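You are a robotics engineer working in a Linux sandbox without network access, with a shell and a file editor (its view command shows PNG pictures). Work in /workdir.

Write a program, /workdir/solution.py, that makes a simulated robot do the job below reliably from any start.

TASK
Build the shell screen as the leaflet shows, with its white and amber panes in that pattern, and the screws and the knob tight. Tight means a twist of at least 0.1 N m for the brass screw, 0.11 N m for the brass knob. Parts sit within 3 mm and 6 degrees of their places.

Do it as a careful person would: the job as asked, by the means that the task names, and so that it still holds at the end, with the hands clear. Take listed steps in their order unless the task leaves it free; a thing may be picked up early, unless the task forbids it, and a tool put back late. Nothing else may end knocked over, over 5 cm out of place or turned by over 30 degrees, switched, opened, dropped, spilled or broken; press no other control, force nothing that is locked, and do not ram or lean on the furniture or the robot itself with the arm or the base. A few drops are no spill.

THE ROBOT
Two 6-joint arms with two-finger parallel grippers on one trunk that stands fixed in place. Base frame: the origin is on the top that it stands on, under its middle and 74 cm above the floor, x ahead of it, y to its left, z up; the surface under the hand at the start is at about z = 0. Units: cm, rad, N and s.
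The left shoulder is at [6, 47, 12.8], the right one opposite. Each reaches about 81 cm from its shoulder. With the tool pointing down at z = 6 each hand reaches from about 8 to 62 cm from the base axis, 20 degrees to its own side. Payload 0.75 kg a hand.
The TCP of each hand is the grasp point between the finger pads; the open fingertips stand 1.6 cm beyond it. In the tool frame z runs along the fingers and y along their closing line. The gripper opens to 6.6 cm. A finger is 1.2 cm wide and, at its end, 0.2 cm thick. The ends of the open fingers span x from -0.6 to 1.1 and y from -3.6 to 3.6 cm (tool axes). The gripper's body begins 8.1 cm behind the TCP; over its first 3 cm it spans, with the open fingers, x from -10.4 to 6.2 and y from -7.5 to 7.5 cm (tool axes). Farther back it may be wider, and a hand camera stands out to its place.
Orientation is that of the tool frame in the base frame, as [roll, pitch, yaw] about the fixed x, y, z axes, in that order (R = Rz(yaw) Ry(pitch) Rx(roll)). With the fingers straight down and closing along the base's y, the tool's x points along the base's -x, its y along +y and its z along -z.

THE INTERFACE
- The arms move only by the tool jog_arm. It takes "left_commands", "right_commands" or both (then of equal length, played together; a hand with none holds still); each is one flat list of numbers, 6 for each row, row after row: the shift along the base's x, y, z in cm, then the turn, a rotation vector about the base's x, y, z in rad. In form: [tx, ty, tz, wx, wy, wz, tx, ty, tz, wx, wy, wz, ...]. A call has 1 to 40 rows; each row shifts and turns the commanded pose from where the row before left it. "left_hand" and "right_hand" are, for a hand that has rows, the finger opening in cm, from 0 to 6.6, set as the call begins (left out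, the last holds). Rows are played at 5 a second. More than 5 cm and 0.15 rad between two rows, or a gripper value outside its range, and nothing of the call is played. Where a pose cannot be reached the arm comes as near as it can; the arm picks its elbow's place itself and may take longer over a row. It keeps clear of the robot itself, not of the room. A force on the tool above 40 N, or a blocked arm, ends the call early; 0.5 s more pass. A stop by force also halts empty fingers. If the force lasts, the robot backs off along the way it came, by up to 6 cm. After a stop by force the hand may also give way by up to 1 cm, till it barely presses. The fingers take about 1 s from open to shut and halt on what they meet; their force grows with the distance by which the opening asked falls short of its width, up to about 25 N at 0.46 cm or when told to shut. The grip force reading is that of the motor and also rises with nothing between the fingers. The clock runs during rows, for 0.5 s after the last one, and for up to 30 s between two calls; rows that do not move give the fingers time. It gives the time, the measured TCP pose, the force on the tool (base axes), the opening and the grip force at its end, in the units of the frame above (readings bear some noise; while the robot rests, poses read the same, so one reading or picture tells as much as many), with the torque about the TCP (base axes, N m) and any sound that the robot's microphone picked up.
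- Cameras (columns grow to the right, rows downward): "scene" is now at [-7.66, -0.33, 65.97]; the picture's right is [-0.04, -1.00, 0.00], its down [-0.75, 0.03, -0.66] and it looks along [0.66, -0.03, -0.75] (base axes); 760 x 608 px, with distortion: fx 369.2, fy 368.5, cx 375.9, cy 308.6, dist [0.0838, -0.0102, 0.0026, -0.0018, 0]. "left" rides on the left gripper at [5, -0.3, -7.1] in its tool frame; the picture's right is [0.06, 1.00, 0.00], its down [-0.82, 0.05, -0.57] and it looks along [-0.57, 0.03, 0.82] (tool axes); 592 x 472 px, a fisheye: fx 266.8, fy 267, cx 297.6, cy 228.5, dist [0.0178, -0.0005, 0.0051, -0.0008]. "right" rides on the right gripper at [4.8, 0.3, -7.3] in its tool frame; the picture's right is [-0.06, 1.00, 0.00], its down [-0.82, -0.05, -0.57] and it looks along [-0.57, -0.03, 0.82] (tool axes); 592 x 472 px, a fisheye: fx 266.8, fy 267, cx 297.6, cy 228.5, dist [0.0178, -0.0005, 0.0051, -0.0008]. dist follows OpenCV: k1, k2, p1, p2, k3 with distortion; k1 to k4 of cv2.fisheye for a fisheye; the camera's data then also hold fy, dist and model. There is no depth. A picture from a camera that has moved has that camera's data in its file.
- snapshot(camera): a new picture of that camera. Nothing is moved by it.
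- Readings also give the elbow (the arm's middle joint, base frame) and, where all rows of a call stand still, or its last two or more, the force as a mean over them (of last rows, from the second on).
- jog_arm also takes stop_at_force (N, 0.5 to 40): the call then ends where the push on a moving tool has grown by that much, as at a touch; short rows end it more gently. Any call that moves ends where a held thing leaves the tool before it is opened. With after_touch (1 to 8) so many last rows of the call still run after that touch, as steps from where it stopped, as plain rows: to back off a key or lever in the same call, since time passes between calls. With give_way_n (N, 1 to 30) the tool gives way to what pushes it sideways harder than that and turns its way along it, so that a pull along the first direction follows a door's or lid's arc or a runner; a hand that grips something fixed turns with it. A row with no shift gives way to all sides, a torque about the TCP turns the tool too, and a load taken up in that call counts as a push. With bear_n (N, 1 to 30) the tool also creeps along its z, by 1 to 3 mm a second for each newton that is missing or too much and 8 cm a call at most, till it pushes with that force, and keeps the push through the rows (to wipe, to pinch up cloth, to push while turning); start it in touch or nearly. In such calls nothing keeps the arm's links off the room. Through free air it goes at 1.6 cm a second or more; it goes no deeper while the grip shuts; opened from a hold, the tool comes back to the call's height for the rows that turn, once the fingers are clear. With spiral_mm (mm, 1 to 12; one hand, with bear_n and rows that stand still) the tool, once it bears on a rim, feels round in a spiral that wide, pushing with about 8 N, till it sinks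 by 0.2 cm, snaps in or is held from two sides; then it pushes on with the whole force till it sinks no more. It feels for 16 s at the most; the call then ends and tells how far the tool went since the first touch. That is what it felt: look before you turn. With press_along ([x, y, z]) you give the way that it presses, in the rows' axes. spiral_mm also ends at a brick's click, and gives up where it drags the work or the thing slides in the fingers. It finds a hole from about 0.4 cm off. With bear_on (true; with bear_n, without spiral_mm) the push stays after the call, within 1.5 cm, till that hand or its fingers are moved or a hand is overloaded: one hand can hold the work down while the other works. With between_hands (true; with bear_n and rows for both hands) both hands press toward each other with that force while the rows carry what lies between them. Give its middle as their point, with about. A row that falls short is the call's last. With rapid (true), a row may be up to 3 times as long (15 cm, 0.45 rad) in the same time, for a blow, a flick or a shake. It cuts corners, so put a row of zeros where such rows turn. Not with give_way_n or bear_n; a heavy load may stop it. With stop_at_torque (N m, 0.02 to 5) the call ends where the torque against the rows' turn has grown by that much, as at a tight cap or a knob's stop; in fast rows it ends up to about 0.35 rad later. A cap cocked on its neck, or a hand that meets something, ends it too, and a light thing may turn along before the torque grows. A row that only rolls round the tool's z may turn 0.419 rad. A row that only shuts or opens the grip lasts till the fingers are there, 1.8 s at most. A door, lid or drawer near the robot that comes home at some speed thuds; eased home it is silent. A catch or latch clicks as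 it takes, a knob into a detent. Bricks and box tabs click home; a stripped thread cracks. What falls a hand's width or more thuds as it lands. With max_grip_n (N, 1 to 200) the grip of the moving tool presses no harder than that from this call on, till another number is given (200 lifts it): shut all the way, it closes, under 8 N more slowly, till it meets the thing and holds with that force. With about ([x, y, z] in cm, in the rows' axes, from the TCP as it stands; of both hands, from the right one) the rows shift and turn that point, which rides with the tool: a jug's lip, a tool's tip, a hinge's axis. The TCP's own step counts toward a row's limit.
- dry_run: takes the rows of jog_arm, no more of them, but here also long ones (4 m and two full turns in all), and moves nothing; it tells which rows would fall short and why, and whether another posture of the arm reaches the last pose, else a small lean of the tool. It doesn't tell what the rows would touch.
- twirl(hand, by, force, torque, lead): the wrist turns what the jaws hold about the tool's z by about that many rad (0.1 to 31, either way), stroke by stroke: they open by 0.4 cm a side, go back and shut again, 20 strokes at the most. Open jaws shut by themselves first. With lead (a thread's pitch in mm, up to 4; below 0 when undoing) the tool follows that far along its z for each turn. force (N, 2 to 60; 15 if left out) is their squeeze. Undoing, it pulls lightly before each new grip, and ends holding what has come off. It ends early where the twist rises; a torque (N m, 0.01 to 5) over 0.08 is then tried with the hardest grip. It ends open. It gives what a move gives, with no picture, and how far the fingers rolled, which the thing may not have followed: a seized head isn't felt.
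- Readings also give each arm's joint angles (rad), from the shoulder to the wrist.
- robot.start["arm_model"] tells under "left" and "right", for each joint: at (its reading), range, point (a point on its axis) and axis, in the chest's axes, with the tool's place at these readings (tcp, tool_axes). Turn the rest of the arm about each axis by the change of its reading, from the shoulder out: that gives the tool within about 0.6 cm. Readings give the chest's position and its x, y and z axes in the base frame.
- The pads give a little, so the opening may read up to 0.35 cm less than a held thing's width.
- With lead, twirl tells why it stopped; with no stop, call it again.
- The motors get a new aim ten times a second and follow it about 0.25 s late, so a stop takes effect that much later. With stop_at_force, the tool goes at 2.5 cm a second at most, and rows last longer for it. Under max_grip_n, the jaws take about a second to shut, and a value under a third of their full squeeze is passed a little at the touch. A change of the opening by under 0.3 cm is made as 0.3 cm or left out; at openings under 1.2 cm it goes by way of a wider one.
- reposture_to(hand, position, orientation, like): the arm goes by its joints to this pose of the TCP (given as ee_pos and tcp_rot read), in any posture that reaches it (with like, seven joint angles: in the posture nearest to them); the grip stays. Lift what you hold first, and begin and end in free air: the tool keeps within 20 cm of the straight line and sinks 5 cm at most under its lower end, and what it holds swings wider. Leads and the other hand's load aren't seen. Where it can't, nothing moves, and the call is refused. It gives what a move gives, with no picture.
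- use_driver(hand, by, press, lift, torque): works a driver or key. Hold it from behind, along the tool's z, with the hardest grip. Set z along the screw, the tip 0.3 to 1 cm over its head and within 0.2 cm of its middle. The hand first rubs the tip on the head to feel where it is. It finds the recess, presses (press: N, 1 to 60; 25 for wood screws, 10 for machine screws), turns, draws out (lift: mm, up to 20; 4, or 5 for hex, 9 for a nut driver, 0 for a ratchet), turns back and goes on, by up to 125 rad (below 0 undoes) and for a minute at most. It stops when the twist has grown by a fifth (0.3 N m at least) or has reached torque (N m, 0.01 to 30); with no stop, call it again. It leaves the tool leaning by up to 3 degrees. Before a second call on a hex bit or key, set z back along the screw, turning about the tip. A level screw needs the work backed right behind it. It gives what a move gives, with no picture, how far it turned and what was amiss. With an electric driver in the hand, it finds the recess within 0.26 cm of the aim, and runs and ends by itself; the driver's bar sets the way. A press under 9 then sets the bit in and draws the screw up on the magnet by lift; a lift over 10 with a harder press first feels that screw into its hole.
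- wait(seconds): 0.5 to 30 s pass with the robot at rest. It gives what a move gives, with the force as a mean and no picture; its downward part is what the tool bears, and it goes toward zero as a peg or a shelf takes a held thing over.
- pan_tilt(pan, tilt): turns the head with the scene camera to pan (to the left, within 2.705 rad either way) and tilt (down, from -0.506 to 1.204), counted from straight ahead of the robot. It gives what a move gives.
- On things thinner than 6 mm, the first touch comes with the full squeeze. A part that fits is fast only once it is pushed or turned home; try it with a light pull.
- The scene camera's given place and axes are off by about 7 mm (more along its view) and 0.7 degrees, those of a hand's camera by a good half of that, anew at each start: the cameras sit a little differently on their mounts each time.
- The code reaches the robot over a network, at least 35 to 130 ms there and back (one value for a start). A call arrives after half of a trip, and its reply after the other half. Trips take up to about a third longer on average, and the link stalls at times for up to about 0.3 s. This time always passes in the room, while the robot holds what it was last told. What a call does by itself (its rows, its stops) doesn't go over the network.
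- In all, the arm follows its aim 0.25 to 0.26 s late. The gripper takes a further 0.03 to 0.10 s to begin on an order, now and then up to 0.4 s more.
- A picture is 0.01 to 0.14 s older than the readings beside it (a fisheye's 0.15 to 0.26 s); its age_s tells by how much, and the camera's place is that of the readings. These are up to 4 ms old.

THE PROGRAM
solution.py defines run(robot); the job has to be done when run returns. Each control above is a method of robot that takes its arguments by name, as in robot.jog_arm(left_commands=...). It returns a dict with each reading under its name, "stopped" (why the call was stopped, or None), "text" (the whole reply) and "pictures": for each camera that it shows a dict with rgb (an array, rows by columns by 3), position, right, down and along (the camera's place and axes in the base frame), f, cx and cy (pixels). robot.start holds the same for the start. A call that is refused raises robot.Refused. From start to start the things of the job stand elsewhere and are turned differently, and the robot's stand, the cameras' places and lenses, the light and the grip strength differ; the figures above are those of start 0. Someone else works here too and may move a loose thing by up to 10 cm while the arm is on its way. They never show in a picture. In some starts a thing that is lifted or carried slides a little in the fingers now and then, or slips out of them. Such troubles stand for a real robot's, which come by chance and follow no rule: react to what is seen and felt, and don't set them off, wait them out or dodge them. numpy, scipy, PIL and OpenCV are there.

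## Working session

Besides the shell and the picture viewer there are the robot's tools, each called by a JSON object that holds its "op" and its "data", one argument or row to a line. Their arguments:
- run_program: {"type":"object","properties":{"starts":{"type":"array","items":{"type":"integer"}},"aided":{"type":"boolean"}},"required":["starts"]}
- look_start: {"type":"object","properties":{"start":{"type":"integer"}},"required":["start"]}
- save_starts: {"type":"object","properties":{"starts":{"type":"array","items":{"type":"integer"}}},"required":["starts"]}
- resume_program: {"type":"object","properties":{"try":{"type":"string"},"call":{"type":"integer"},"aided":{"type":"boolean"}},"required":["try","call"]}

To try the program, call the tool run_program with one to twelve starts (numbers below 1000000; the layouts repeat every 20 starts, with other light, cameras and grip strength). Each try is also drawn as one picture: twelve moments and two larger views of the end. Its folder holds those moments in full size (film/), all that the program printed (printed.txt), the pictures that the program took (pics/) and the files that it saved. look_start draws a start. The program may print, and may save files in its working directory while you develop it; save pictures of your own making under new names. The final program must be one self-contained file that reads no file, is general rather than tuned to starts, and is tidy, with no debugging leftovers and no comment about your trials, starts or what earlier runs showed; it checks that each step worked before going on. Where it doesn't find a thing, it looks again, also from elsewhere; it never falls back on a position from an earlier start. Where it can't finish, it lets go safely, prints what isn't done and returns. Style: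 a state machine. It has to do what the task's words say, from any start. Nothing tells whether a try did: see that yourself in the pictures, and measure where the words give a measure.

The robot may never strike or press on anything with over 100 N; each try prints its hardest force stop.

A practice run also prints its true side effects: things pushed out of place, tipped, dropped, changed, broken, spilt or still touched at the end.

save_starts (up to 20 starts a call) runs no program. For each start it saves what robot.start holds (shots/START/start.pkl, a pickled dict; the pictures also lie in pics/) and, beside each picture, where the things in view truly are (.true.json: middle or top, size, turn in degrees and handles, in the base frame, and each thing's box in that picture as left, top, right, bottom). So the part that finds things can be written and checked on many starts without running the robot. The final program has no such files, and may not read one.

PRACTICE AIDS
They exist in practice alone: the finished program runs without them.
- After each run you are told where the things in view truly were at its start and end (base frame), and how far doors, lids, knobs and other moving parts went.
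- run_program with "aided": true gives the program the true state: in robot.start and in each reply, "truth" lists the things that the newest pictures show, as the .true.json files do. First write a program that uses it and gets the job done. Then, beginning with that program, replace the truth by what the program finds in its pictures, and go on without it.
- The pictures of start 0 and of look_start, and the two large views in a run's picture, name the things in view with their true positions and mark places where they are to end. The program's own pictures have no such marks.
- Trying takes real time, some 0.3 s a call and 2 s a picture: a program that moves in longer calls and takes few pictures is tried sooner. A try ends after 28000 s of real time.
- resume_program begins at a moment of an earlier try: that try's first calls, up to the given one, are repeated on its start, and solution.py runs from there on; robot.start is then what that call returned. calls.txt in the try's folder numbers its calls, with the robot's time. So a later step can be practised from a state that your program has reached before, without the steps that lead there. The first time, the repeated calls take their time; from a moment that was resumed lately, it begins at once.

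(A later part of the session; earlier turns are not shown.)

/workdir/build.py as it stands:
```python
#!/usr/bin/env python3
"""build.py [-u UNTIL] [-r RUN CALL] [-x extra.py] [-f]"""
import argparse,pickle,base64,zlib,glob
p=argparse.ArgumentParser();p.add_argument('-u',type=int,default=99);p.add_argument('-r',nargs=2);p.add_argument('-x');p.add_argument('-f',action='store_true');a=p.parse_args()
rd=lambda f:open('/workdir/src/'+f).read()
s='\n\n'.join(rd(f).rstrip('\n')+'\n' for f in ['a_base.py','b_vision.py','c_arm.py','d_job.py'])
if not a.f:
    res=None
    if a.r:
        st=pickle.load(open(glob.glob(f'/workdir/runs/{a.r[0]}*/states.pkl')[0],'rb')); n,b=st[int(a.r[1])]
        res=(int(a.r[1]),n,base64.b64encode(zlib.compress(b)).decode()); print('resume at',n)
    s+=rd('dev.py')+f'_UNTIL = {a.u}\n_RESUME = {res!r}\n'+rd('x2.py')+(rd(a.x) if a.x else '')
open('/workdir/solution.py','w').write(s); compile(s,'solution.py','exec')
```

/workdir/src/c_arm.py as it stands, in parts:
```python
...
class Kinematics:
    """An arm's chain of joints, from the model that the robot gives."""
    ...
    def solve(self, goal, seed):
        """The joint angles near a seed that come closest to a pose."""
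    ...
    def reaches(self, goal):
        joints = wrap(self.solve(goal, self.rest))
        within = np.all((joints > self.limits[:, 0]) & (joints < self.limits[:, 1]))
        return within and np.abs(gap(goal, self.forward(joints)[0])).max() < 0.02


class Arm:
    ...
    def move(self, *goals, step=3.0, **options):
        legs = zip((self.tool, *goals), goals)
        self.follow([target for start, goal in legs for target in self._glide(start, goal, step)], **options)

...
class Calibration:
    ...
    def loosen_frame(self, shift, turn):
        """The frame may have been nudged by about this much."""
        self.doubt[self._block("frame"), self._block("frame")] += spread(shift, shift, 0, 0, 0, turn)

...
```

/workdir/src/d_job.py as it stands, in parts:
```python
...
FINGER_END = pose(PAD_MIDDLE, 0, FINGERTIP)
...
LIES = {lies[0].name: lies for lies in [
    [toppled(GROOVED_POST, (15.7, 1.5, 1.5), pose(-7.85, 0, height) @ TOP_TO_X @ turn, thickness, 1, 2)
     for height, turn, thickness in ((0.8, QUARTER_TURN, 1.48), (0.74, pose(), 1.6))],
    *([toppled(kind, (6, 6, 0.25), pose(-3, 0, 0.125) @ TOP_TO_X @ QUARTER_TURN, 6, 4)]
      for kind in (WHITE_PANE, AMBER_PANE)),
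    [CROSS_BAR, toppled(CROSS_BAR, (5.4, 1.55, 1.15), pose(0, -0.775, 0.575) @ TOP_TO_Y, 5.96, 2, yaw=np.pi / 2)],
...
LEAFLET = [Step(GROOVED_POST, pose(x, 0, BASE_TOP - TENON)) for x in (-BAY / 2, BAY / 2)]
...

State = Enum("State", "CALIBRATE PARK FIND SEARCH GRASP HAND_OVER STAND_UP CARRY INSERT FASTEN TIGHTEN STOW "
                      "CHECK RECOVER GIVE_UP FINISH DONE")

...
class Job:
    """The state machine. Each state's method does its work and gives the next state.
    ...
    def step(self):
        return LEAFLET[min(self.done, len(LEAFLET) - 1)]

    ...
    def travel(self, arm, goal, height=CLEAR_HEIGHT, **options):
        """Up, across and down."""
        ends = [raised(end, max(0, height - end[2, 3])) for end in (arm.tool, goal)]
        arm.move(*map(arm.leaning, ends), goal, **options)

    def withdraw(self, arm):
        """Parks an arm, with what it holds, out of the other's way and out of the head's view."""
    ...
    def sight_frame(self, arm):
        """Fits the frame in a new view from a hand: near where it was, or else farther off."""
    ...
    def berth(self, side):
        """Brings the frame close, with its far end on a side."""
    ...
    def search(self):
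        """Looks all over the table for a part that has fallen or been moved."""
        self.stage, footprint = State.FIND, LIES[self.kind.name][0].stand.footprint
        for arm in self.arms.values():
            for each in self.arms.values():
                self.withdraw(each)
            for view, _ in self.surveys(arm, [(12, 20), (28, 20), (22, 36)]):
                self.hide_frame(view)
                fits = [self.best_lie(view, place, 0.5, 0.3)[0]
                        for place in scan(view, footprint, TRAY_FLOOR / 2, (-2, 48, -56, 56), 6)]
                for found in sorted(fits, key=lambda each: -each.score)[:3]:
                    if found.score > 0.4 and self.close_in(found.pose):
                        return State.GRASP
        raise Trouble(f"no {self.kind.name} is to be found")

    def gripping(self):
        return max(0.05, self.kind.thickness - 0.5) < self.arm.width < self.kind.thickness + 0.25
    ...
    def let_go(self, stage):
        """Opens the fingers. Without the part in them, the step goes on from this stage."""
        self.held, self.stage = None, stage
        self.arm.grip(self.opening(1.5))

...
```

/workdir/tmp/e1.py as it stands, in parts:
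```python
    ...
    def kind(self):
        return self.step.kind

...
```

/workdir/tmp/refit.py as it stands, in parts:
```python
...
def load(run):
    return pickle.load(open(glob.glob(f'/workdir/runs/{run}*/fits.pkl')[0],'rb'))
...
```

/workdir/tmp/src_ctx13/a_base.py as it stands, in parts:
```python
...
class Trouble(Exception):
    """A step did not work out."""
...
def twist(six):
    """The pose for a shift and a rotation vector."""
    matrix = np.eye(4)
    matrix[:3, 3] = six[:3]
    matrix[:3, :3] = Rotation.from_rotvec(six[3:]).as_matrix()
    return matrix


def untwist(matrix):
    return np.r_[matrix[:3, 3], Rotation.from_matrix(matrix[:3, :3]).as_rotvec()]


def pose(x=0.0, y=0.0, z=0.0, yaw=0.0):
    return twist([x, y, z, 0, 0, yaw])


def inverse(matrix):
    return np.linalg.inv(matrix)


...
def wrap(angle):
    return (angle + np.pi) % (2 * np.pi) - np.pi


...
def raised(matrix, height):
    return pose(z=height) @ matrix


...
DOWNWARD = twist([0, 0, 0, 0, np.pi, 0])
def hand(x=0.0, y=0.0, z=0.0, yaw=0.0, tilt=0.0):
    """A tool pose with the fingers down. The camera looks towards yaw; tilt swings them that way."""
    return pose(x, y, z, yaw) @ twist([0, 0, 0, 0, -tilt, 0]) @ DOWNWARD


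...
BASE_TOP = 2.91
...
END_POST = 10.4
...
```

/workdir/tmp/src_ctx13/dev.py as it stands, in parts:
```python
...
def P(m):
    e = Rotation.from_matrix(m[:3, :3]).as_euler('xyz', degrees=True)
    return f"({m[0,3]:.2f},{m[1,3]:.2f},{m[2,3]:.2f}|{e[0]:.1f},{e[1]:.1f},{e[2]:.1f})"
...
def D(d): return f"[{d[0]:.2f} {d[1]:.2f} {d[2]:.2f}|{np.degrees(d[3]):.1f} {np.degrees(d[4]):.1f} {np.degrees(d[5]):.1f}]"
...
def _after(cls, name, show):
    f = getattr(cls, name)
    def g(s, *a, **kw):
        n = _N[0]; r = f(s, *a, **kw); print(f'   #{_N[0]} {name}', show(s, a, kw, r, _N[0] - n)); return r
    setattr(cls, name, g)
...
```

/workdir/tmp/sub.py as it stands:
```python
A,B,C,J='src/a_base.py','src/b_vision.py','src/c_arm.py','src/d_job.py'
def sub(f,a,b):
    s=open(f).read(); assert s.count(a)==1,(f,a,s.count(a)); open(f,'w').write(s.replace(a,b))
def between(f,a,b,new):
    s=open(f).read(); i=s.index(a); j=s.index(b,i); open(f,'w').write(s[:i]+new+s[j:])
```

{"op": "run_program", "data": {
  "starts": [0,3],
  "aided": true
}}

```text
start 0: the program ran to its end; ended at 460 s after 209 calls; force stops 0; side effects: none; picture: runs/044_start0/film.png
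truly, at the start (base frame, cm): screen frame middle [34.3, 2.7, 8.4], turned -4.0 degrees; white pane middle [24.2, 33.4, 3.4], turned -100.0 degrees; amber pane middle [36.1, 31.3, 3.4], turned -100.0 degrees; white pane middle [28.2, 32.7, 3.4], turned -100.0 degrees; amber pane middle [40.0, 30.6, 3.4], turned -100.0 degrees; white pane middle [32.1, 32.0, 3.4], turned -100.0 degrees; amber pane middle [43.9, 29.9, 3.4], turned -100.0 degrees; grooved post middle [26.2, 21.9, 8.3], turned -100.0 degrees; grooved post middle [38.0, 19.8, 8.3], turned -100.0 degrees; cross bar middle [35.1, -28.7, 1.2], turned -94.0 degrees; cross bar middle [30.3, -28.1, 1.2], turned -103.0 degrees; cross bar middle [25.6, -27.4, 1.2], turned -96.0 degrees; top rail middle [34.0, -21.7, 1.9], turned -8.0 degrees; brass screw middle [41.7, -35.8, 1.4], turned -98.0 degrees; brass screw middle [41.3, -39.3, 1.4], turned -98.0 degrees; brass knob middle [42.0, -29.6, 1.8], turned -98.0 degrees
truly, at the end (base frame, cm): screen frame middle [23.0, 2.8, 8.4], turned 16.0 degrees; white pane middle [27.8, 14.7, 1.1], turned -6.0 degrees; amber pane middle [24.6, 4.6, 6.0], turned 6.0 degrees; white pane middle [14.9, 3.9, 3.1], turned -36.0 degrees; amber pane middle [48.3, 16.7, 0.5], turned 177.0 degrees; white pane middle [22.4, 6.4, 6.0], turned 16.0 degrees; amber pane middle [7.1, 5.6, 0.6], turned -6.0 degrees; grooved post middle [19.8, 1.8, 8.9], turned 16.0 degrees; grooved post middle [26.2, 3.7, 8.9], turned 16.0 degrees; cross bar middle [35.1, -28.7, 1.2], turned -94.0 degrees; cross bar middle [30.3, -28.1, 1.2], turned -103.0 degrees; cross bar middle [25.6, -27.4, 1.2], turned -96.0 degrees; top rail middle [34.0, -21.7, 1.9], turned -8.0 degrees; brass screw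 middle [41.7, -35.8, 1.4], turned -98.0 degrees; brass screw middle [41.3, -39.3, 1.4], turned -98.0 degrees; brass knob middle [42.0, -29.6, 1.8], turned -98.0 degrees
7, 10.03,  1.1 ]), -7.0, 108), (array([-7.54,  3.3 ,  3.09]), -36.0, 90), (array([0.39, 3.69, 5.99]), 16.0, 2)]
== #193 t=420 PARK step 7 amber pane frame (23.06,2.84,0.01|-0.1,-0.0,16.3)
== #193 t=420 FIND step 7 amber pane frame (23.06,2.84,0.01|-0.1,-0.0,16.3)
   #195 left -> (39.54,30.65,12.82|0.2,-0.1,-100.4) err [0.09 -0.08 0.03|0.1 -0.4 -0.2] F [2.0, -0.5, 0.7] w 3.23 
   #196 fit ON_RACK score 1.00 at (33.85,32.01,0.40|0.1,0.0,-10.1) moved [0.13 -0.00 -0.00|0.2 0.2 -0.1] sd [0.02 0.01 0.02|0.3 0.2 0.1]
   #196 fit 1 score 0.99 at (39.73,31.00,0.40|-0.0,-0.0,79.7) moved [0.03 0.04 0.00|-0.0 0.1 -0.1] sd [0.07 0.06 0.04|0.5 0.5 0.2]
== #196 t=427 GRASP step 7 amber pane frame (23.06,2.84,0.01|-0.1,-0.0,16.3)
   #197 left -> (39.67,30.65,9.80|0.0,-0.0,-100.3) err [0.17 -0.10 -0.04|0.0 -0.3 0.1] F [2.8, -1.4, 0.5] w 2.23 
   #198 fit ON_RACK score 1.00 at (33.84,32.00,0.42|0.2,-0.1,-10.1) moved [-0.02 -0.02 0.02|0.1 -0.1 0.0] sd [0.02 0.01 0.02|0.3 0.2 0.0]
   #198 fit 1 score 0.91 at (39.72,30.98,0.43|-0.1,-0.1,79.8) moved [0.03 0.03 0.00|0.0 0.0 -0.1] sd [0.07 0.06 0.04|0.5 0.5 0.2]
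   #199 left -> (39.66,30.64,7.63|0.0,-0.0,-100.2) err [0.06 -0.03 -0.18|0.1 -0.3 0.0] F [0.8, -0.4, -0.6] w 2.23 
   #200 left -> (39.66,30.64,6.83|0.0,-0.0,-100.2) err [0.10 -0.04 -0.14|0.1 -0.3 -0.0] F [1.6, -0.7, -0.1] w 2.23 
   #201 left -> (39.66,30.64,6.83|0.0,-0.0,-100.2) err [0.00 -0.08 -0.12|-0.1 0.0 -0.0] F [4.1, -1.8, -1.3] w 2.23 
   #202 grip (0, 200) w 0.13 force 25.5
   #203 left -> (39.65,30.57,10.71|0.0,-0.0,-100.2) err [-0.07 0.10 -0.04|0.2 0.3 0.2] F [-0.8, 0.8, -1.7] w 0.13 
   #204 fit 1 score 0.98 at (39.62,31.26,4.47|-0.1,1.4,-100.2) moved [-0.04 0.04 0.05|0.3 1.1 -0.3] sd [0.04 0.04 0.06|0.4 0.5 0.2]
   #204 find_held held (-0.48,0.04,-6.22|0.3,1.2,-0.3) 
   #205 left -> (29.69,5.89,24.64|-0.4,-1.2,16.5) err [-0.23 0.12 -0.03|-0.8 0.0 -0.2] F [5.6, -11.2, 6.8] w 0.13 
   #206 jog_arm   heard: thud, thud
   #206 grip (2.75,) w 2.73 force 0.1
   #207 left -> (22.00,31.00,26.00|0.0,-0.0,-34.4) err [-0.13 0.14 0.14|-0.5 -0.2 0.0] F [1.2, -1.3, 0.9] w 2.73 
   DROPPED amber pane from (7.22,1.04,24.63|-179.7,1.2,-179.7) [(array([1.97, 1.25, 5.99]), 6.0, 0), (array([28.11,  6.24,  0.49]), 177.0, 90), (array([-14.55,   7.12,   0.6 ]), -6.0, 90)]
== #208 t=456 FINISH step 8 amber pane frame (23.06,2.84,0.01|-0.1,-0.0,16.3)
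   #209 right -> (22.00,-31.00,26.00|0.0,-0.0,34.4) err [-0.04 0.17 0.10|0.6 -0.1 -0.2] F [0.4, 1.1, -1.3] w 6.57 
calls 209 real 423

start 3: the program ran to its end; ended at 487 s after 229 calls; force stops 0; side effects: none; picture: runs/044_start3/film.png
truly, at the start (base frame, cm): screen frame middle [32.9, -2.7, 8.4], turned 91.0 degrees; white pane middle [22.3, 29.7, 3.4], turned -87.0 degrees; amber pane middle [34.2, 30.4, 3.4], turned -87.0 degrees; white pane middle [26.2, 29.9, 3.4], turned -87.0 degrees; amber pane middle [38.2, 30.6, 3.4], turned -87.0 degrees; white pane middle [30.2, 30.1, 3.4], turned -87.0 degrees; amber pane middle [42.2, 30.8, 3.4], turned -87.0 degrees; grooved post middle [26.9, 18.9, 8.3], turned -87.0 degrees; grooved post middle [38.9, 19.6, 8.3], turned -87.0 degrees; cross bar middle [34.6, -29.5, 1.2], turned -90.0 degrees; cross bar middle [29.8, -29.2, 1.2], turned -99.0 degrees; cross bar middle [25.0, -28.8, 1.2], turned -92.0 degrees; top rail middle [33.1, -22.6, 1.9], turned -4.0 degrees; brass screw middle [41.6, -36.2, 1.4], turned -94.0 degrees; brass screw middle [41.4, -39.7, 1.4], turned -94.0 degrees; brass knob middle [41.6, -30.0, 1.8], turned -94.0 degrees
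truly, at the end (base frame, cm): screen frame middle [23.7, -3.2, 8.4], turned 163.0 degrees; white pane middle [22.2, 29.7, 3.4], turned -87.0 degrees; amber pane middle [34.2, 30.4, 3.4], turned -87.0 degrees; white pane middle [26.2, 29.9, 3.4], turned -87.0 degrees; amber pane middle [38.2, 30.6, 3.4], turned -87.0 degrees; white pane middle [30.2, 30.2, 3.4], turned -87.0 degrees; amber pane middle [42.2, 30.9, 3.4], turned -87.0 degrees; grooved post middle [20.5, -2.2, 8.9], turned -17.0 degrees; grooved post middle [26.9, -4.2, 8.9], turned -17.0 degrees; cross bar middle [28.1, -12.0, 0.8], turned 157.0 degrees; cross bar middle [32.5, -12.3, 0.6], turned -23.0 degrees; cross bar middle [19.4, -10.3, 0.6], turned 25.0 degrees; top rail middle [18.4, -14.4, 1.1], turned -10.0 degrees; brass screw middle [31.7, -8.3, 3.4], turned -59.0 degrees; brass screw middle [12.8, -0.2, 17.8], turned -122.0 degrees; brass knob middle [23.2, -3.8, 4.4], turned -135.0 degrees
 0.6]
   #209 find_held held (-0.14,0.00,-2.10|-0.1,-0.4,0.0) 
   #210 right -> (23.51,-4.11,22.68|0.0,-0.0,-16.2) err [-0.20 0.04 0.16|0.6 0.0 -0.1] F [3.6, 7.1, 4.6] w 2.52 
   #211 jog_arm   heard: thud
   #211 grip (5.0600000000000005,) w 5.01 force 0.1
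   #212 right -> (22.00,-31.00,26.00|0.0,-0.0,34.4) err [0.01 0.08 0.02|-0.0 -0.5 -0.1] F [2.2, 3.7, 2.3] w 5.01 
   DROPPED knob from (0.28,-1.05,22.70|-180.0,0.0,-180.0) [(array([-0.08, -0.95,  4.42]), -136.0, 0)]
== #213 t=456 PARK step 8 top rail frame (23.54,-3.01,-0.02|0.0,-0.0,-16.2)
== #213 t=456 FIND step 8 top rail frame (23.54,-3.01,-0.02|0.0,-0.0,-16.2)
   #215 right -> (33.57,-22.66,8.46|-0.0,-0.2,-4.1) err [0.01 -0.02 0.11|0.2 0.0 -0.1] F [-0.3, -1.7, 0.3] w 5.52 
   #216 fit 4 score 0.98 at (33.02,-22.74,0.38|0.0,0.1,-3.9) moved [-0.21 -0.12 -0.03|0.0 0.3 0.2] sd [0.03 0.01 0.05|0.4 0.2 0.1]
== #216 t=461 GRASP step 8 top rail frame (23.54,-3.01,-0.02|0.0,-0.0,-16.2)
   #217 right -> (33.37,-22.76,5.43|0.0,-0.0,-3.9) err [0.09 0.06 0.02|0.0 -0.0 -0.1] F [-1.9, -1.5, -2.0] w 4.51 
   #218 fit 4 score 0.96 at (33.04,-22.74,0.39|-0.0,0.5,-3.9) moved [0.03 -0.00 0.01|-0.0 0.5 -0.0] sd [0.03 0.01 0.03|0.4 0.2 0.0]
   #219 right -> (33.39,-22.77,3.24|0.0,-0.0,-3.9) err [0.12 0.13 0.05|0.1 -0.1 -0.1] F [0.9, 0.1, 0.8] w 4.51 
   #220 right -> (33.39,-22.77,2.44|0.0,-0.0,-3.9) err [0.15 0.12 -0.10|0.0 0.1 0.1] F [5.8, 5.6, 1.2] w 4.51 
   #221 right -> (33.39,-22.77,2.44|0.0,-0.0,-3.9) err [0.04 0.09 -0.22|0.1 0.2 0.2] F [5.6, 4.5, -0.7] w 4.51 
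   #222 right -> (33.39,-22.77,2.44|0.0,-0.0,-3.9) err [-0.03 0.03 -0.14|-0.1 0.0 0.2] F [5.9, 5.6, 0.0] w 4.51 
   #223 grip (0, 200) w 2.44 force 32.5
   #224 right -> (33.32,-22.72,6.29|-0.1,0.1,-3.8) err [-0.08 -0.21 -0.23|-0.3 0.2 -0.3] F [1.8, 1.5, -2.7] w 2.44 
   #225 fit RAIL score 0.97 at (32.93,-22.94,4.15|-0.4,0.4,-4.1) moved [-0.01 -0.00 -0.00|-0.0 0.0 0.0] sd [0.02 0.01 0.02|0.5 0.1 0.0]
   #225 find_held held (-0.33,-0.00,-1.91|-0.0,0.0,0.0) 
   #226 right -> (22.44,-6.26,20.29|0.0,-0.0,-16.2) err [-0.12 -0.15 0.12|0.2 -0.0 -0.1] F [-2.1, -3.4, -4.0] w 2.44 
   #227 jog_arm   heard: thud
   #227 grip (5.0,) w 5.04 force 0.1
   #228 right -> (22.00,-31.00,26.00|0.0,-0.0,34.4) err [-0.00 -0.17 0.20|-0.1 -0.4 -0.2] F [1.4, 2.4, 2.3] w 5.04 
   DROPPED top rail from (-0.15,-3.42,20.31|180.0,0.0,180.0) [(array([ -1.76, -12.37,   1.12]), -10.0, 131)]
== #229 t=487 FINISH step 9 top rail frame (23.54,-3.01,-0.02|0.0,-0.0,-16.2)
calls 229 real 441
```

```bash
cd /workdir && grep -h DROPPED runs/044*/printed.txt | sed 's/array//g' | cut -c1-260; ls runs/044_start0/pics | grep scene | tail -8 | tr '\n' ' '; ls runs/044_start3/pics | grep scene | tail -8 | tr '\n' ' '; python3 - <<'E'
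import glob,cv2,numpy as np
ims=[]
for s in (0,3):
    f=sorted(glob.glob(f'/workdir/runs/044_start{s}/pics/*scene.png'))[-1]
    ims.append(cv2.resize(cv2.imread(f)[230:560,180:580],None,fx=2.2,fy=2.2,interpolation=cv2.INTER_CUBIC))
cv2.imwrite('/workdir/tmp/a.png',np.hstack(ims))
E
```

```text
   DROPPED white pane from (-6.84,2.89,24.86|-179.9,-0.1,180.0) [(([ 9.68, 29.11,  3.42]), -100.0, 0), (([-7.54,  3.3 ,  3.09]), -36.0, 90), (([16.87, 25.55,  3.42]), -100.0, 0)]
   DROPPED amber pane from (0.09,1.21,24.87|-180.0,0.8,-179.9) [(([2.  , 1.35, 5.99]), 4.0, 0), (([23.87, 22.05,  3.41]), -100.0, 0), (([27.42, 20.29,  3.41]), -100.0, 0)]
   DROPPED white pane from (7.58,1.53,24.87|-179.8,0.1,180.0) [(([ 8.19, 10.07,  1.1 ]), -7.0, 108), (([-7.54,  3.3 ,  3.09]), -36.0, 90), (([16.68, 25.61,  3.42]), -100.0, 0)]
   DROPPED amber pane from (-6.78,0.43,24.82|-179.5,1.5,-179.4) [(([2.  , 1.35, 5.99]), 4.0, 0), (([23.68, 22.11,  3.41]), -100.0, 0), (([-14.55,   7.12,   0.6 ]), -6.0, 90)]
   DROPPED white pane from (0.61,3.50,24.80|-179.8,-0.2,180.0) [(([ 7.97, 10.03,  1.1 ]), -7.0, 108), (([-7.54,  3.3 ,  3.09]), -36.0, 90), (([0.39, 3.69, 5.99]), 16.0, 2)]
   DROPPED amber pane from (7.22,1.04,24.63|-179.7,1.2,-179.7) [(([1.97, 1.25, 5.99]), 6.0, 0), (([28.11,  6.24,  0.49]), 177.0, 90), (([-14.55,   7.12,   0.6 ]), -6.0, 90)]
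   DROPPED cross bar from (-6.63,-2.90,20.40|179.7,0.7,-179.7) [(([ 18.01, -22.35,   1.23]), -90.0, 0), (([ 13.32, -23.4 ,   1.23]), -99.0, 0), (([-1.94, -8.16,  0.62]), 25.0, 90)]
   DROPPED cross bar from (0.18,-1.22,20.35|179.9,1.4,-179.6) [(([ 7.15, -7.18,  0.82]), 165.0, 0), (([ 13.32, -23.4 ,   1.23]), -99.0, 0), (([-1.94, -8.16,  0.62]), 25.0, 90)]
   DROPPED cross bar from (7.77,-1.53,20.35|179.9,1.0,-179.8) [(([ 7.18, -7.28,  0.82]), 162.0, 0), (([10.95, -6.28,  1.32]), -28.0, 29), (([-1.94, -8.16,  0.62]), 25.0, 90)]
   DROPPED screw from (-10.77,-0.49,22.50|-180.0,0.0,-180.0) [(([ 26.63, -26.93,   1.43]), -94.0, 0), (([-11.1 ,  -0.29,  17.82]), -122.0, 0)]
   DROPPED screw from (10.98,-3.53,22.36|-180.0,0.0,-180.0) [(([10.8 , -3.62,  4.02]), -97.0, 0), (([-11.1 ,  -0.29,  17.82]), -122.0, 0)]
   DROPPED knob from (0.28,-1.05,22.70|-180.0,0.0,-180.0) [(([-0.08, -0.95,  4.42]), -136.0, 0)]
   DROPPED top rail from (-0.15,-3.42,20.31|180.0,0.0,180.0) [(([ -1.76, -12.37,   1.12]), -10.0, 131)]
215_scene.json 215_scene.png 230_scene.json 230_scene.png 231_scene.json 231_scene.png 246_scene.json 246_scene.png 236_scene.json 236_scene.png 250_scene.json 250_scene.png 251_scene.json 251_scene.png 267_scene.json 267_scene.png 
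```

View /workdir/tmp/a.png

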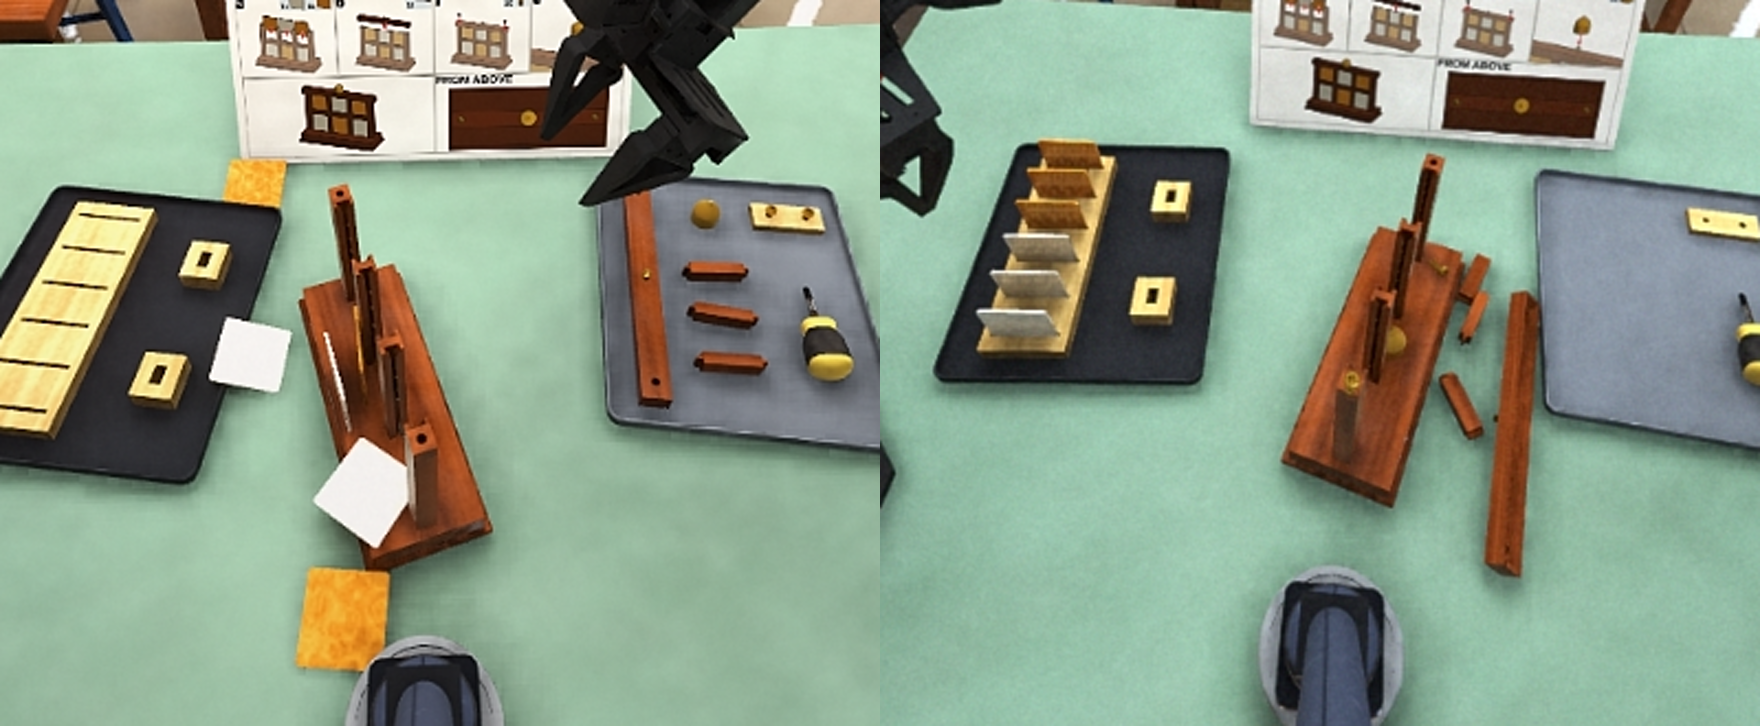

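```bash
cd /workdir && python3 - <<'E'
exec(open('/workdir/tmp/sub.py').read())
sub(J,'''        raise Trouble(f"no {self.kind.name} is to be found")

''','''        return State.SWEEP

    def sweep(self):
        """Strokes along both sides of the frame's base with shut fingers, to push off what has fallen on it."""
        self.kind, self.stage = self.step.kind, State.SEARCH if self.setbacks == 1 else State.FIND
        for arm, other in itertools.permutations(self.arms.values()):
            self.berth(other.side)
            self.withdraw(other)
            slanting = twist([0, 0, 0, -0.7 * arm.sign, 0, 0]) @ DOWNWARD @ inverse(FINGER_END)
            for y, z in ((5.3, 2.2), (3, BASE_TOP + 0.35), (1.5, BASE_TOP + 0.35)):
                start, end = (pose(x, y * arm.sign, z) @ slanting for x in (-13, 14))
                self.travel(arm, self.world.frame @ raised(start, 5), 12, width=0)
                self.world.loosen_frame(0.2, 0.02)
                self.sight_frame(arm)
                arm.move(self.world.frame @ start, self.world.frame @ end, step=1, touching=True)
                arm.move(pose(0, 4 * arm.sign, 7) @ arm.tool)
            self.withdraw(arm)
        raise Trouble(f"no {self.kind.name} is to be found")

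''')
sub(J,'FIND SEARCH GRASP HAND_OVER STAND_UP CARRY INSERT FASTEN TIGHTEN STOW "\n                      "CHECK','FIND SEARCH SWEEP GRASP HAND_OVER STAND_UP CARRY INSERT FASTEN TIGHTEN "\n                      "STOW CHECK')
E
cat > tmp/t1.py <<'E'
exec(open('/workdir/tmp/refit.py').read())
st=pickle.load(open('/workdir/shots/0/start.pkl','rb'))
for side,sign in (('left',1),('right',-1)):
    ch=Kinematics(st['arm_model'][side],st['chest position'])
    fr=pose(12.8,0,0,-0.28*sign)@pose(END_POST)
    sl=twist([0, 0, 0, -0.7 * sign, 0, 0]) @ DOWNWARD @ inverse(FINGER_END)
    for x in (-13,0,10,14):
        for z in (3.2,12):
            g=fr@pose(x,1.5*sign,z)@sl; print(side,x,z,g[:3,3],g[:3,2],ch.reaches(g),wrap(ch.solve(g,ch.rest)))
E
python3 tmp/t1.py; grep -E "^== |DROPPED" runs/044_start0/printed.txt | cut -c1-90 | tail -32; grep -E "^== |DROPPED" runs/044_start3/printed.txt | cut -c1-90 | tail -18
```

```text
left -13 3.2 [11.33  3.02  4.39] [-0.18 -0.62 -0.76] True [ 1.3   0.2   2.16  1.16  0.38 -0.01]
left -13 12 [11.33  3.02 13.19] [-0.18 -0.62 -0.76] True [1.3  0.02 2.05 0.69 0.56 0.52]
left 0 3.2 [23.82 -0.57  4.39] [-0.18 -0.62 -0.76] True [1.03 0.41 1.82 0.95 0.62 0.03]
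left 0 12 [23.82 -0.57 13.19] [-0.18 -0.62 -0.76] True [1.02 0.26 1.71 0.73 0.79 0.32]
left 10 3.2 [33.43 -3.33  4.39] [-0.18 -0.62 -0.76] True [0.89 0.63 1.43 0.81 0.82 0.12]
left 10 12 [33.43 -3.33 13.19] [-0.18 -0.62 -0.76] True [0.89 0.52 1.31 0.68 0.99 0.32]
left 14 3.2 [37.28 -4.44  4.39] [-0.18 -0.62 -0.76] True [0.84 0.74 1.22 0.76 0.92 0.17]
left 14 12 [37.28 -4.44 13.19] [-0.18 -0.62 -0.76] True [0.84 0.64 1.09 0.66 1.09 0.34]
right -13 3.2 [11.33 -3.02  4.39] [-0.18  0.62 -0.76] True [ 1.3   0.2   2.16  1.16  0.38 -0.  ]
right -13 12 [11.33 -3.02 13.19] [-0.18  0.62 -0.76] True [1.3  0.02 2.05 0.69 0.57 0.52]
right 0 3.2 [23.82  0.57  4.39] [-0.18  0.62 -0.76] True [1.03 0.41 1.82 0.95 0.62 0.03]
right 0 12 [23.82  0.57 13.19] [-0.18  0.62 -0.76] True [1.03 0.26 1.71 0.73 0.79 0.32]
right 10 3.2 [33.43  3.33  4.39] [-0.18  0.62 -0.76] True [0.89 0.63 1.43 0.81 0.82 0.12]
right 10 12 [33.43  3.33 13.19] [-0.18  0.62 -0.76] True [0.89 0.52 1.31 0.68 0.99 0.32]
right 14 3.2 [37.28  4.44  4.39] [-0.18  0.62 -0.76] True [0.84 0.74 1.22 0.76 0.92 0.17]
right 14 12 [37.28  4.44 13.19] [-0.18  0.62 -0.76] True [0.84 0.64 1.09 0.66 1.09 0.34]
== #85 t=181 CHECK step 0 post frame (23.10,2.83,0.01|-0.1,0.0,16.2)
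== #88 t=188 PARK step 1 post frame (23.03,2.87,0.01|-0.1,0.0,16.2)
== #88 t=188 FIND step 1 post frame (23.03,2.87,0.01|-0.1,0.0,16.2)
== #91 t=196 GRASP step 1 post frame (23.03,2.87,0.01|-0.1,0.0,16.2)
== #98 t=209 CARRY step 1 post frame (23.03,2.87,0.01|-0.1,0.0,16.2)
== #103 t=221 INSERT step 1 post frame (23.12,2.83,0.01|-0.1,-0.0,16.2)
== #117 t=242 CHECK step 1 post frame (23.11,2.82,0.01|-0.1,-0.0,16.3)
== #120 t=249 PARK step 2 white pane frame (23.06,2.84,0.01|-0.1,-0.0,16.3)
== #120 t=249 FIND step 2 white pane frame (23.06,2.84,0.01|-0.1,-0.0,16.3)
== #123 t=256 GRASP step 2 white pane frame (23.06,2.84,0.01|-0.1,-0.0,16.3)
   DROPPED white pane from (-6.84,2.89,24.86|-179.9,-0.1,180.0) [(array([ 9.68, 29.11,  3.
== #134 t=283 PARK step 3 amber pane frame (23.06,2.84,0.01|-0.1,-0.0,16.3)
== #134 t=283 FIND step 3 amber pane frame (23.06,2.84,0.01|-0.1,-0.0,16.3)
== #137 t=290 GRASP step 3 amber pane frame (23.06,2.84,0.01|-0.1,-0.0,16.3)
   DROPPED amber pane from (0.09,1.21,24.87|-180.0,0.8,-179.9) [(array([2.  , 1.35, 5.99])
== #148 t=316 PARK step 4 white pane frame (23.06,2.84,0.01|-0.1,-0.0,16.3)
== #148 t=316 FIND step 4 white pane frame (23.06,2.84,0.01|-0.1,-0.0,16.3)
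== #151 t=323 GRASP step 4 white pane frame (23.06,2.84,0.01|-0.1,-0.0,16.3)
   DROPPED white pane from (7.58,1.53,24.87|-179.8,0.1,180.0) [(array([ 8.19, 10.07,  1.1 
== #162 t=349 PARK step 5 amber pane frame (23.06,2.84,0.01|-0.1,-0.0,16.3)
== #162 t=349 FIND step 5 amber pane frame (23.06,2.84,0.01|-0.1,-0.0,16.3)
== #165 t=355 GRASP step 5 amber pane frame (23.06,2.84,0.01|-0.1,-0.0,16.3)
   DROPPED amber pane from (-6.78,0.43,24.82|-179.5,1.5,-179.4) [(array([2.  , 1.35, 5.99]
== #178 t=385 PARK step 6 white pane frame (23.06,2.84,0.01|-0.1,-0.0,16.3)
== #178 t=385 FIND step 6 white pane frame (23.06,2.84,0.01|-0.1,-0.0,16.3)
== #181 t=392 GRASP step 6 white pane frame (23.06,2.84,0.01|-0.1,-0.0,16.3)
   DROPPED white pane from (0.61,3.50,24.80|-179.8,-0.2,180.0) [(array([ 7.97, 10.03,  1.1
== #193 t=420 PARK step 7 amber pane frame (23.06,2.84,0.01|-0.1,-0.0,16.3)
== #193 t=420 FIND step 7 amber pane frame (23.06,2.84,0.01|-0.1,-0.0,16.3)
== #196 t=427 GRASP step 7 amber pane frame (23.06,2.84,0.01|-0.1,-0.0,16.3)
   DROPPED amber pane from (7.22,1.04,24.63|-179.7,1.2,-179.7) [(array([1.97, 1.25, 5.99])
== #208 t=456 FINISH step 8 amber pane frame (23.06,2.84,0.01|-0.1,-0.0,16.3)
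   DROPPED cross bar from (7.77,-1.53,20.35|179.9,1.0,-179.8) [(array([ 7.18, -7.28,  0.82
== #169 t=363 PARK step 5 screw frame (23.54,-3.01,-0.02|0.0,-0.0,-16.2)
== #169 t=363 FIND step 5 screw frame (23.54,-3.01,-0.02|0.0,-0.0,-16.2)
== #172 t=369 GRASP step 5 screw frame (23.54,-3.01,-0.02|0.0,-0.0,-16.2)
   DROPPED screw from (-10.77,-0.49,22.50|-180.0,0.0,-180.0) [(array([ 26.63, -26.93,   1.
== #183 t=395 PARK step 6 screw frame (23.54,-3.01,-0.02|0.0,-0.0,-16.2)
== #183 t=395 FIND step 6 screw frame (23.54,-3.01,-0.02|0.0,-0.0,-16.2)
== #186 t=400 GRASP step 6 screw frame (23.54,-3.01,-0.02|0.0,-0.0,-16.2)
   DROPPED screw from (10.98,-3.53,22.36|-180.0,0.0,-180.0) [(array([10.8 , -3.62,  4.02])
== #199 t=426 PARK step 7 knob frame (23.54,-3.01,-0.02|0.0,-0.0,-16.2)
== #199 t=426 FIND step 7 knob frame (23.54,-3.01,-0.02|0.0,-0.0,-16.2)
== #202 t=432 GRASP step 7 knob frame (23.54,-3.01,-0.02|0.0,-0.0,-16.2)
   DROPPED knob from (0.28,-1.05,22.70|-180.0,0.0,-180.0) [(array([-0.08, -0.95,  4.42]), 
== #213 t=456 PARK step 8 top rail frame (23.54,-3.01,-0.02|0.0,-0.0,-16.2)
== #213 t=456 FIND step 8 top rail frame (23.54,-3.01,-0.02|0.0,-0.0,-16.2)
== #216 t=461 GRASP step 8 top rail frame (23.54,-3.01,-0.02|0.0,-0.0,-16.2)
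   DROPPED top rail from (-0.15,-3.42,20.31|180.0,0.0,180.0) [(array([ -1.76, -12.37,   1.
== #229 t=487 FINISH step 9 top rail frame (23.54,-3.01,-0.02|0.0,-0.0,-16.2)
```

```bash
cd /workdir && python3 - <<'E'
exec(open('/workdir/tmp/sub.py').read())
sub(J,'''        self.kind, self.stage = self.step.kind, State.SEARCH if self.setbacks == 1 else State.FIND
''','')
E
cat > src/x11.py <<'E'
# dev: resume with parts lying about; search for them, fake the fitting
_ORDER = {}
def _carry(job):
    arm = job.arm
    job.travel(arm, hand(2 + 3 * job.done, 26 * arm.sign, 0.6 + job.held[2, 3]), 22)
    job.let_go(State.FIND); job.withdraw(arm)
    job.done += 1; job.kind = job.step.kind; job.setbacks = 0
    return State.PARK if job.done < len(LEAFLET) else State.FINISH
Job.carry = _carry
Job.find = lambda job: State.SEARCH
PATIENCE = 2
_after(Job, 'best_lie', lambda j, a, kw, r, n: f"{[l is r[1] for l in LIES[j.kind.name]]} {r[0].score:.2f} {P(r[0].pose)}")
_after(Job, 'clear_lean', lambda j, a, kw, r, n: None if r is None else D(untwist(r)))
_L0 = list(LEAFLET)
def _after_resume(job):
    LEAFLET[:] = [_L0[i] for i in _LIST]
    job.done = 2; job.kind = job.step.kind
E
cp src/x11.py tmp/x11a.py; echo "_LIST=[0,1,2,3]" >> tmp/x11a.py; ./build.py -r 044_start0 148 -x ../tmp/x11a.py
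```

```text
resume at find
```

{"op": "resume_program", "data": {
  "try": "044_start0",
  "call": 148,
  "aided": true
}}

```text
start 0: the program ran to its end; ended at 809 s after 193 calls; force stops 0; side effects: none; picture: runs/045_start0/film.png
truly, at the start (base frame, cm): screen frame middle [34.3, 2.7, 8.4], turned -4.0 degrees; white pane middle [24.2, 33.4, 3.4], turned -100.0 degrees; amber pane middle [36.1, 31.3, 3.4], turned -100.0 degrees; white pane middle [28.2, 32.7, 3.4], turned -100.0 degrees; amber pane middle [40.0, 30.6, 3.4], turned -100.0 degrees; white pane middle [32.1, 32.0, 3.4], turned -100.0 degrees; amber pane middle [43.9, 29.9, 3.4], turned -100.0 degrees; grooved post middle [26.2, 21.9, 8.3], turned -100.0 degrees; grooved post middle [38.0, 19.8, 8.3], turned -100.0 degrees; cross bar middle [35.1, -28.7, 1.2], turned -94.0 degrees; cross bar middle [30.3, -28.1, 1.2], turned -103.0 degrees; cross bar middle [25.6, -27.4, 1.2], turned -96.0 degrees; top rail middle [34.0, -21.7, 1.9], turned -8.0 degrees; brass screw middle [41.7, -35.8, 1.4], turned -98.0 degrees; brass screw middle [41.3, -39.3, 1.4], turned -98.0 degrees; brass knob middle [42.0, -29.6, 1.8], turned -98.0 degrees
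truly, at the end (base frame, cm): screen frame middle [23.4, -3.5, 8.4], turned -14.0 degrees; white pane middle [24.4, 35.3, 3.4], turned -98.0 degrees; amber pane middle [29.6, 14.4, 0.3], turned 0.0 degrees; white pane middle [33.5, 13.3, 0.1], turned -165.0 degrees; amber pane middle [40.3, 32.9, 3.4], turned -98.0 degrees; white pane middle [32.4, 34.1, 3.4], turned -98.0 degrees; amber pane middle [44.2, 32.3, 3.4], turned -98.0 degrees; grooved post middle [20.2, -2.7, 8.9], turned -15.0 degrees; grooved post middle [26.6, -4.4, 8.9], turned -14.0 degrees; cross bar middle [35.1, -28.7, 1.2], turned -94.0 degrees; cross bar middle [30.3, -28.1, 1.2], turned -103.0 degrees; cross bar middle [25.6, -27.4, 1.2], turned -96.0 degrees; top rail middle [34.0, -21.7, 1.9], turned -8.0 degrees; brass screw middle [41.7, -35.8, 1.4], turned -98.0 degrees; brass screw middle [41.3, -39.3, 1.4], turned -98.0 degrees; brass knob middle [42.0, -29.6, 1.8], turned -98.0 degrees
.0] F [-1.9, -6.2, -2.5] w 5.0 
   #322 grip (0,) w 1.6 force 24.8
   #323 right -> (33.11,-5.83,14.50|0.0,-17.2,-14.6) err [0.23 0.14 -0.03|0.2 -0.3 0.3] F [9.8, 14.2, 8.3] w 1.6 T
   #324 right -> (32.94,-5.94,14.50|-0.0,-17.2,-14.6) err [0.34 0.00 -0.02|0.2 -0.3 -0.1] F [5.4, 3.8, 2.3] w 1.6 T
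   #325 grip (5,) w 5.0 force 0.1
   #326 right -> (29.01,-4.74,20.00|0.0,-27.5,-14.7) err [-0.21 0.03 -0.12|-0.1 0.4 -0.1] F [-1.7, -6.5, -4.7] w 5.0 
   #327 fit 24 score 0.89 at (23.33,-3.32,-0.00|0.0,-0.0,-14.4) moved [0.05 -0.07 -0.00|0.0 -0.0 0.3] sd [0.02 0.01 0.02|0.0 0.1 0.1]
   #328 right -> (22.00,-31.00,26.00|0.0,-0.0,34.4) err [0.08 -0.06 -0.00|0.0 -0.5 0.0] F [2.2, 4.4, 4.4] w 5.0 
   #328 clear_lean [0.00 0.00 0.00|0.0 0.0 0.0]
   #329 left -> (32.04,13.05,8.33|-2.5,-1.0,-75.8) err [-0.02 -0.00 0.02|-0.1 -0.1 -0.2] F [2.4, -1.9, -0.4] w 6.57 
   #330 fit 1 score 0.72 at (31.79,13.34,0.10|-0.3,0.2,14.2) moved [-0.07 0.03 -0.07|0.7 -2.3 0.0] sd [0.02 0.02 0.11|2.0 1.4 0.5]
   #330 best_lie [True] 0.72 (31.79,13.34,0.10|-0.3,0.2,14.2)
   #330 clear_lean [0.00 0.00 0.00|0.0 0.0 0.0]
   #331 left -> (31.88,13.01,8.25|-0.2,-0.3,-75.8) err [0.19 -0.12 -0.11|0.1 -0.2 0.2] F [3.0, -2.8, 0.4] w 6.57 
== #331 t=784 GRASP step 2 white pane frame (23.32,-3.32,-0.00|0.0,-0.0,-14.4)
   #332 left -> (31.88,13.01,5.25|-0.2,-0.3,-75.8) err [0.10 -0.28 -0.12|-0.1 -0.1 0.2] F [5.8, -6.4, 0.3] w 6.57 
   #333 fit 1 score 0.68 at (31.80,13.30,0.11|-0.3,0.2,14.2) moved [-0.00 -0.04 0.01|0.0 0.0 -0.0] sd [0.01 0.01 0.03|0.4 0.4 0.2]
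   #334 left -> (31.89,12.97,3.06|-0.2,-0.3,-75.8) err [0.01 -0.04 0.11|-0.1 -0.1 -0.1] F [-0.7, -0.1, -1.8] w 6.57 
   #335 left -> (31.89,12.97,2.26|-0.2,-0.3,-75.8) err [-0.02 -0.02 -0.01|0.2 0.1 0.0] F [1.9, -1.5, -0.9] w 6.57 
   #336 left -> (31.87,12.95,2.01|-0.2,-0.1,-75.8) err [-0.10 0.08 -0.01|0.1 0.2 0.0] F [-4.2, 4.7, -2.1] w 6.57 T
   #337 left -> (31.87,12.95,1.76|-0.2,-0.1,-75.8) err [0.02 -0.11 0.23|-0.3 -0.2 0.1] F [2.3, -2.5, 3.9] w 6.57 T
   #338 grip (0, 12) w 0.0 force 7.1
GRASP: the fingers missed the white pane
== #338 t=799 GIVE_UP step 2 white pane frame (23.32,-3.32,-0.00|0.0,-0.0,-14.4)
   #339 grip (1.5,) w 1.49 force 0.0
   #340 grip (6.5,) w 6.49 force 0.0
   #341 left -> (22.00,31.00,26.00|0.0,-0.0,-34.4) err [-0.10 0.16 0.06|-0.5 -0.2 0.0] F [-0.8, -1.2, 1.4] w 1.49 
== #341 t=809 FINISH step 2 white pane frame (23.32,-3.32,-0.00|0.0,-0.0,-14.4)
Not done: fit the white pane, fit the amber pane
calls 341 real 659
```

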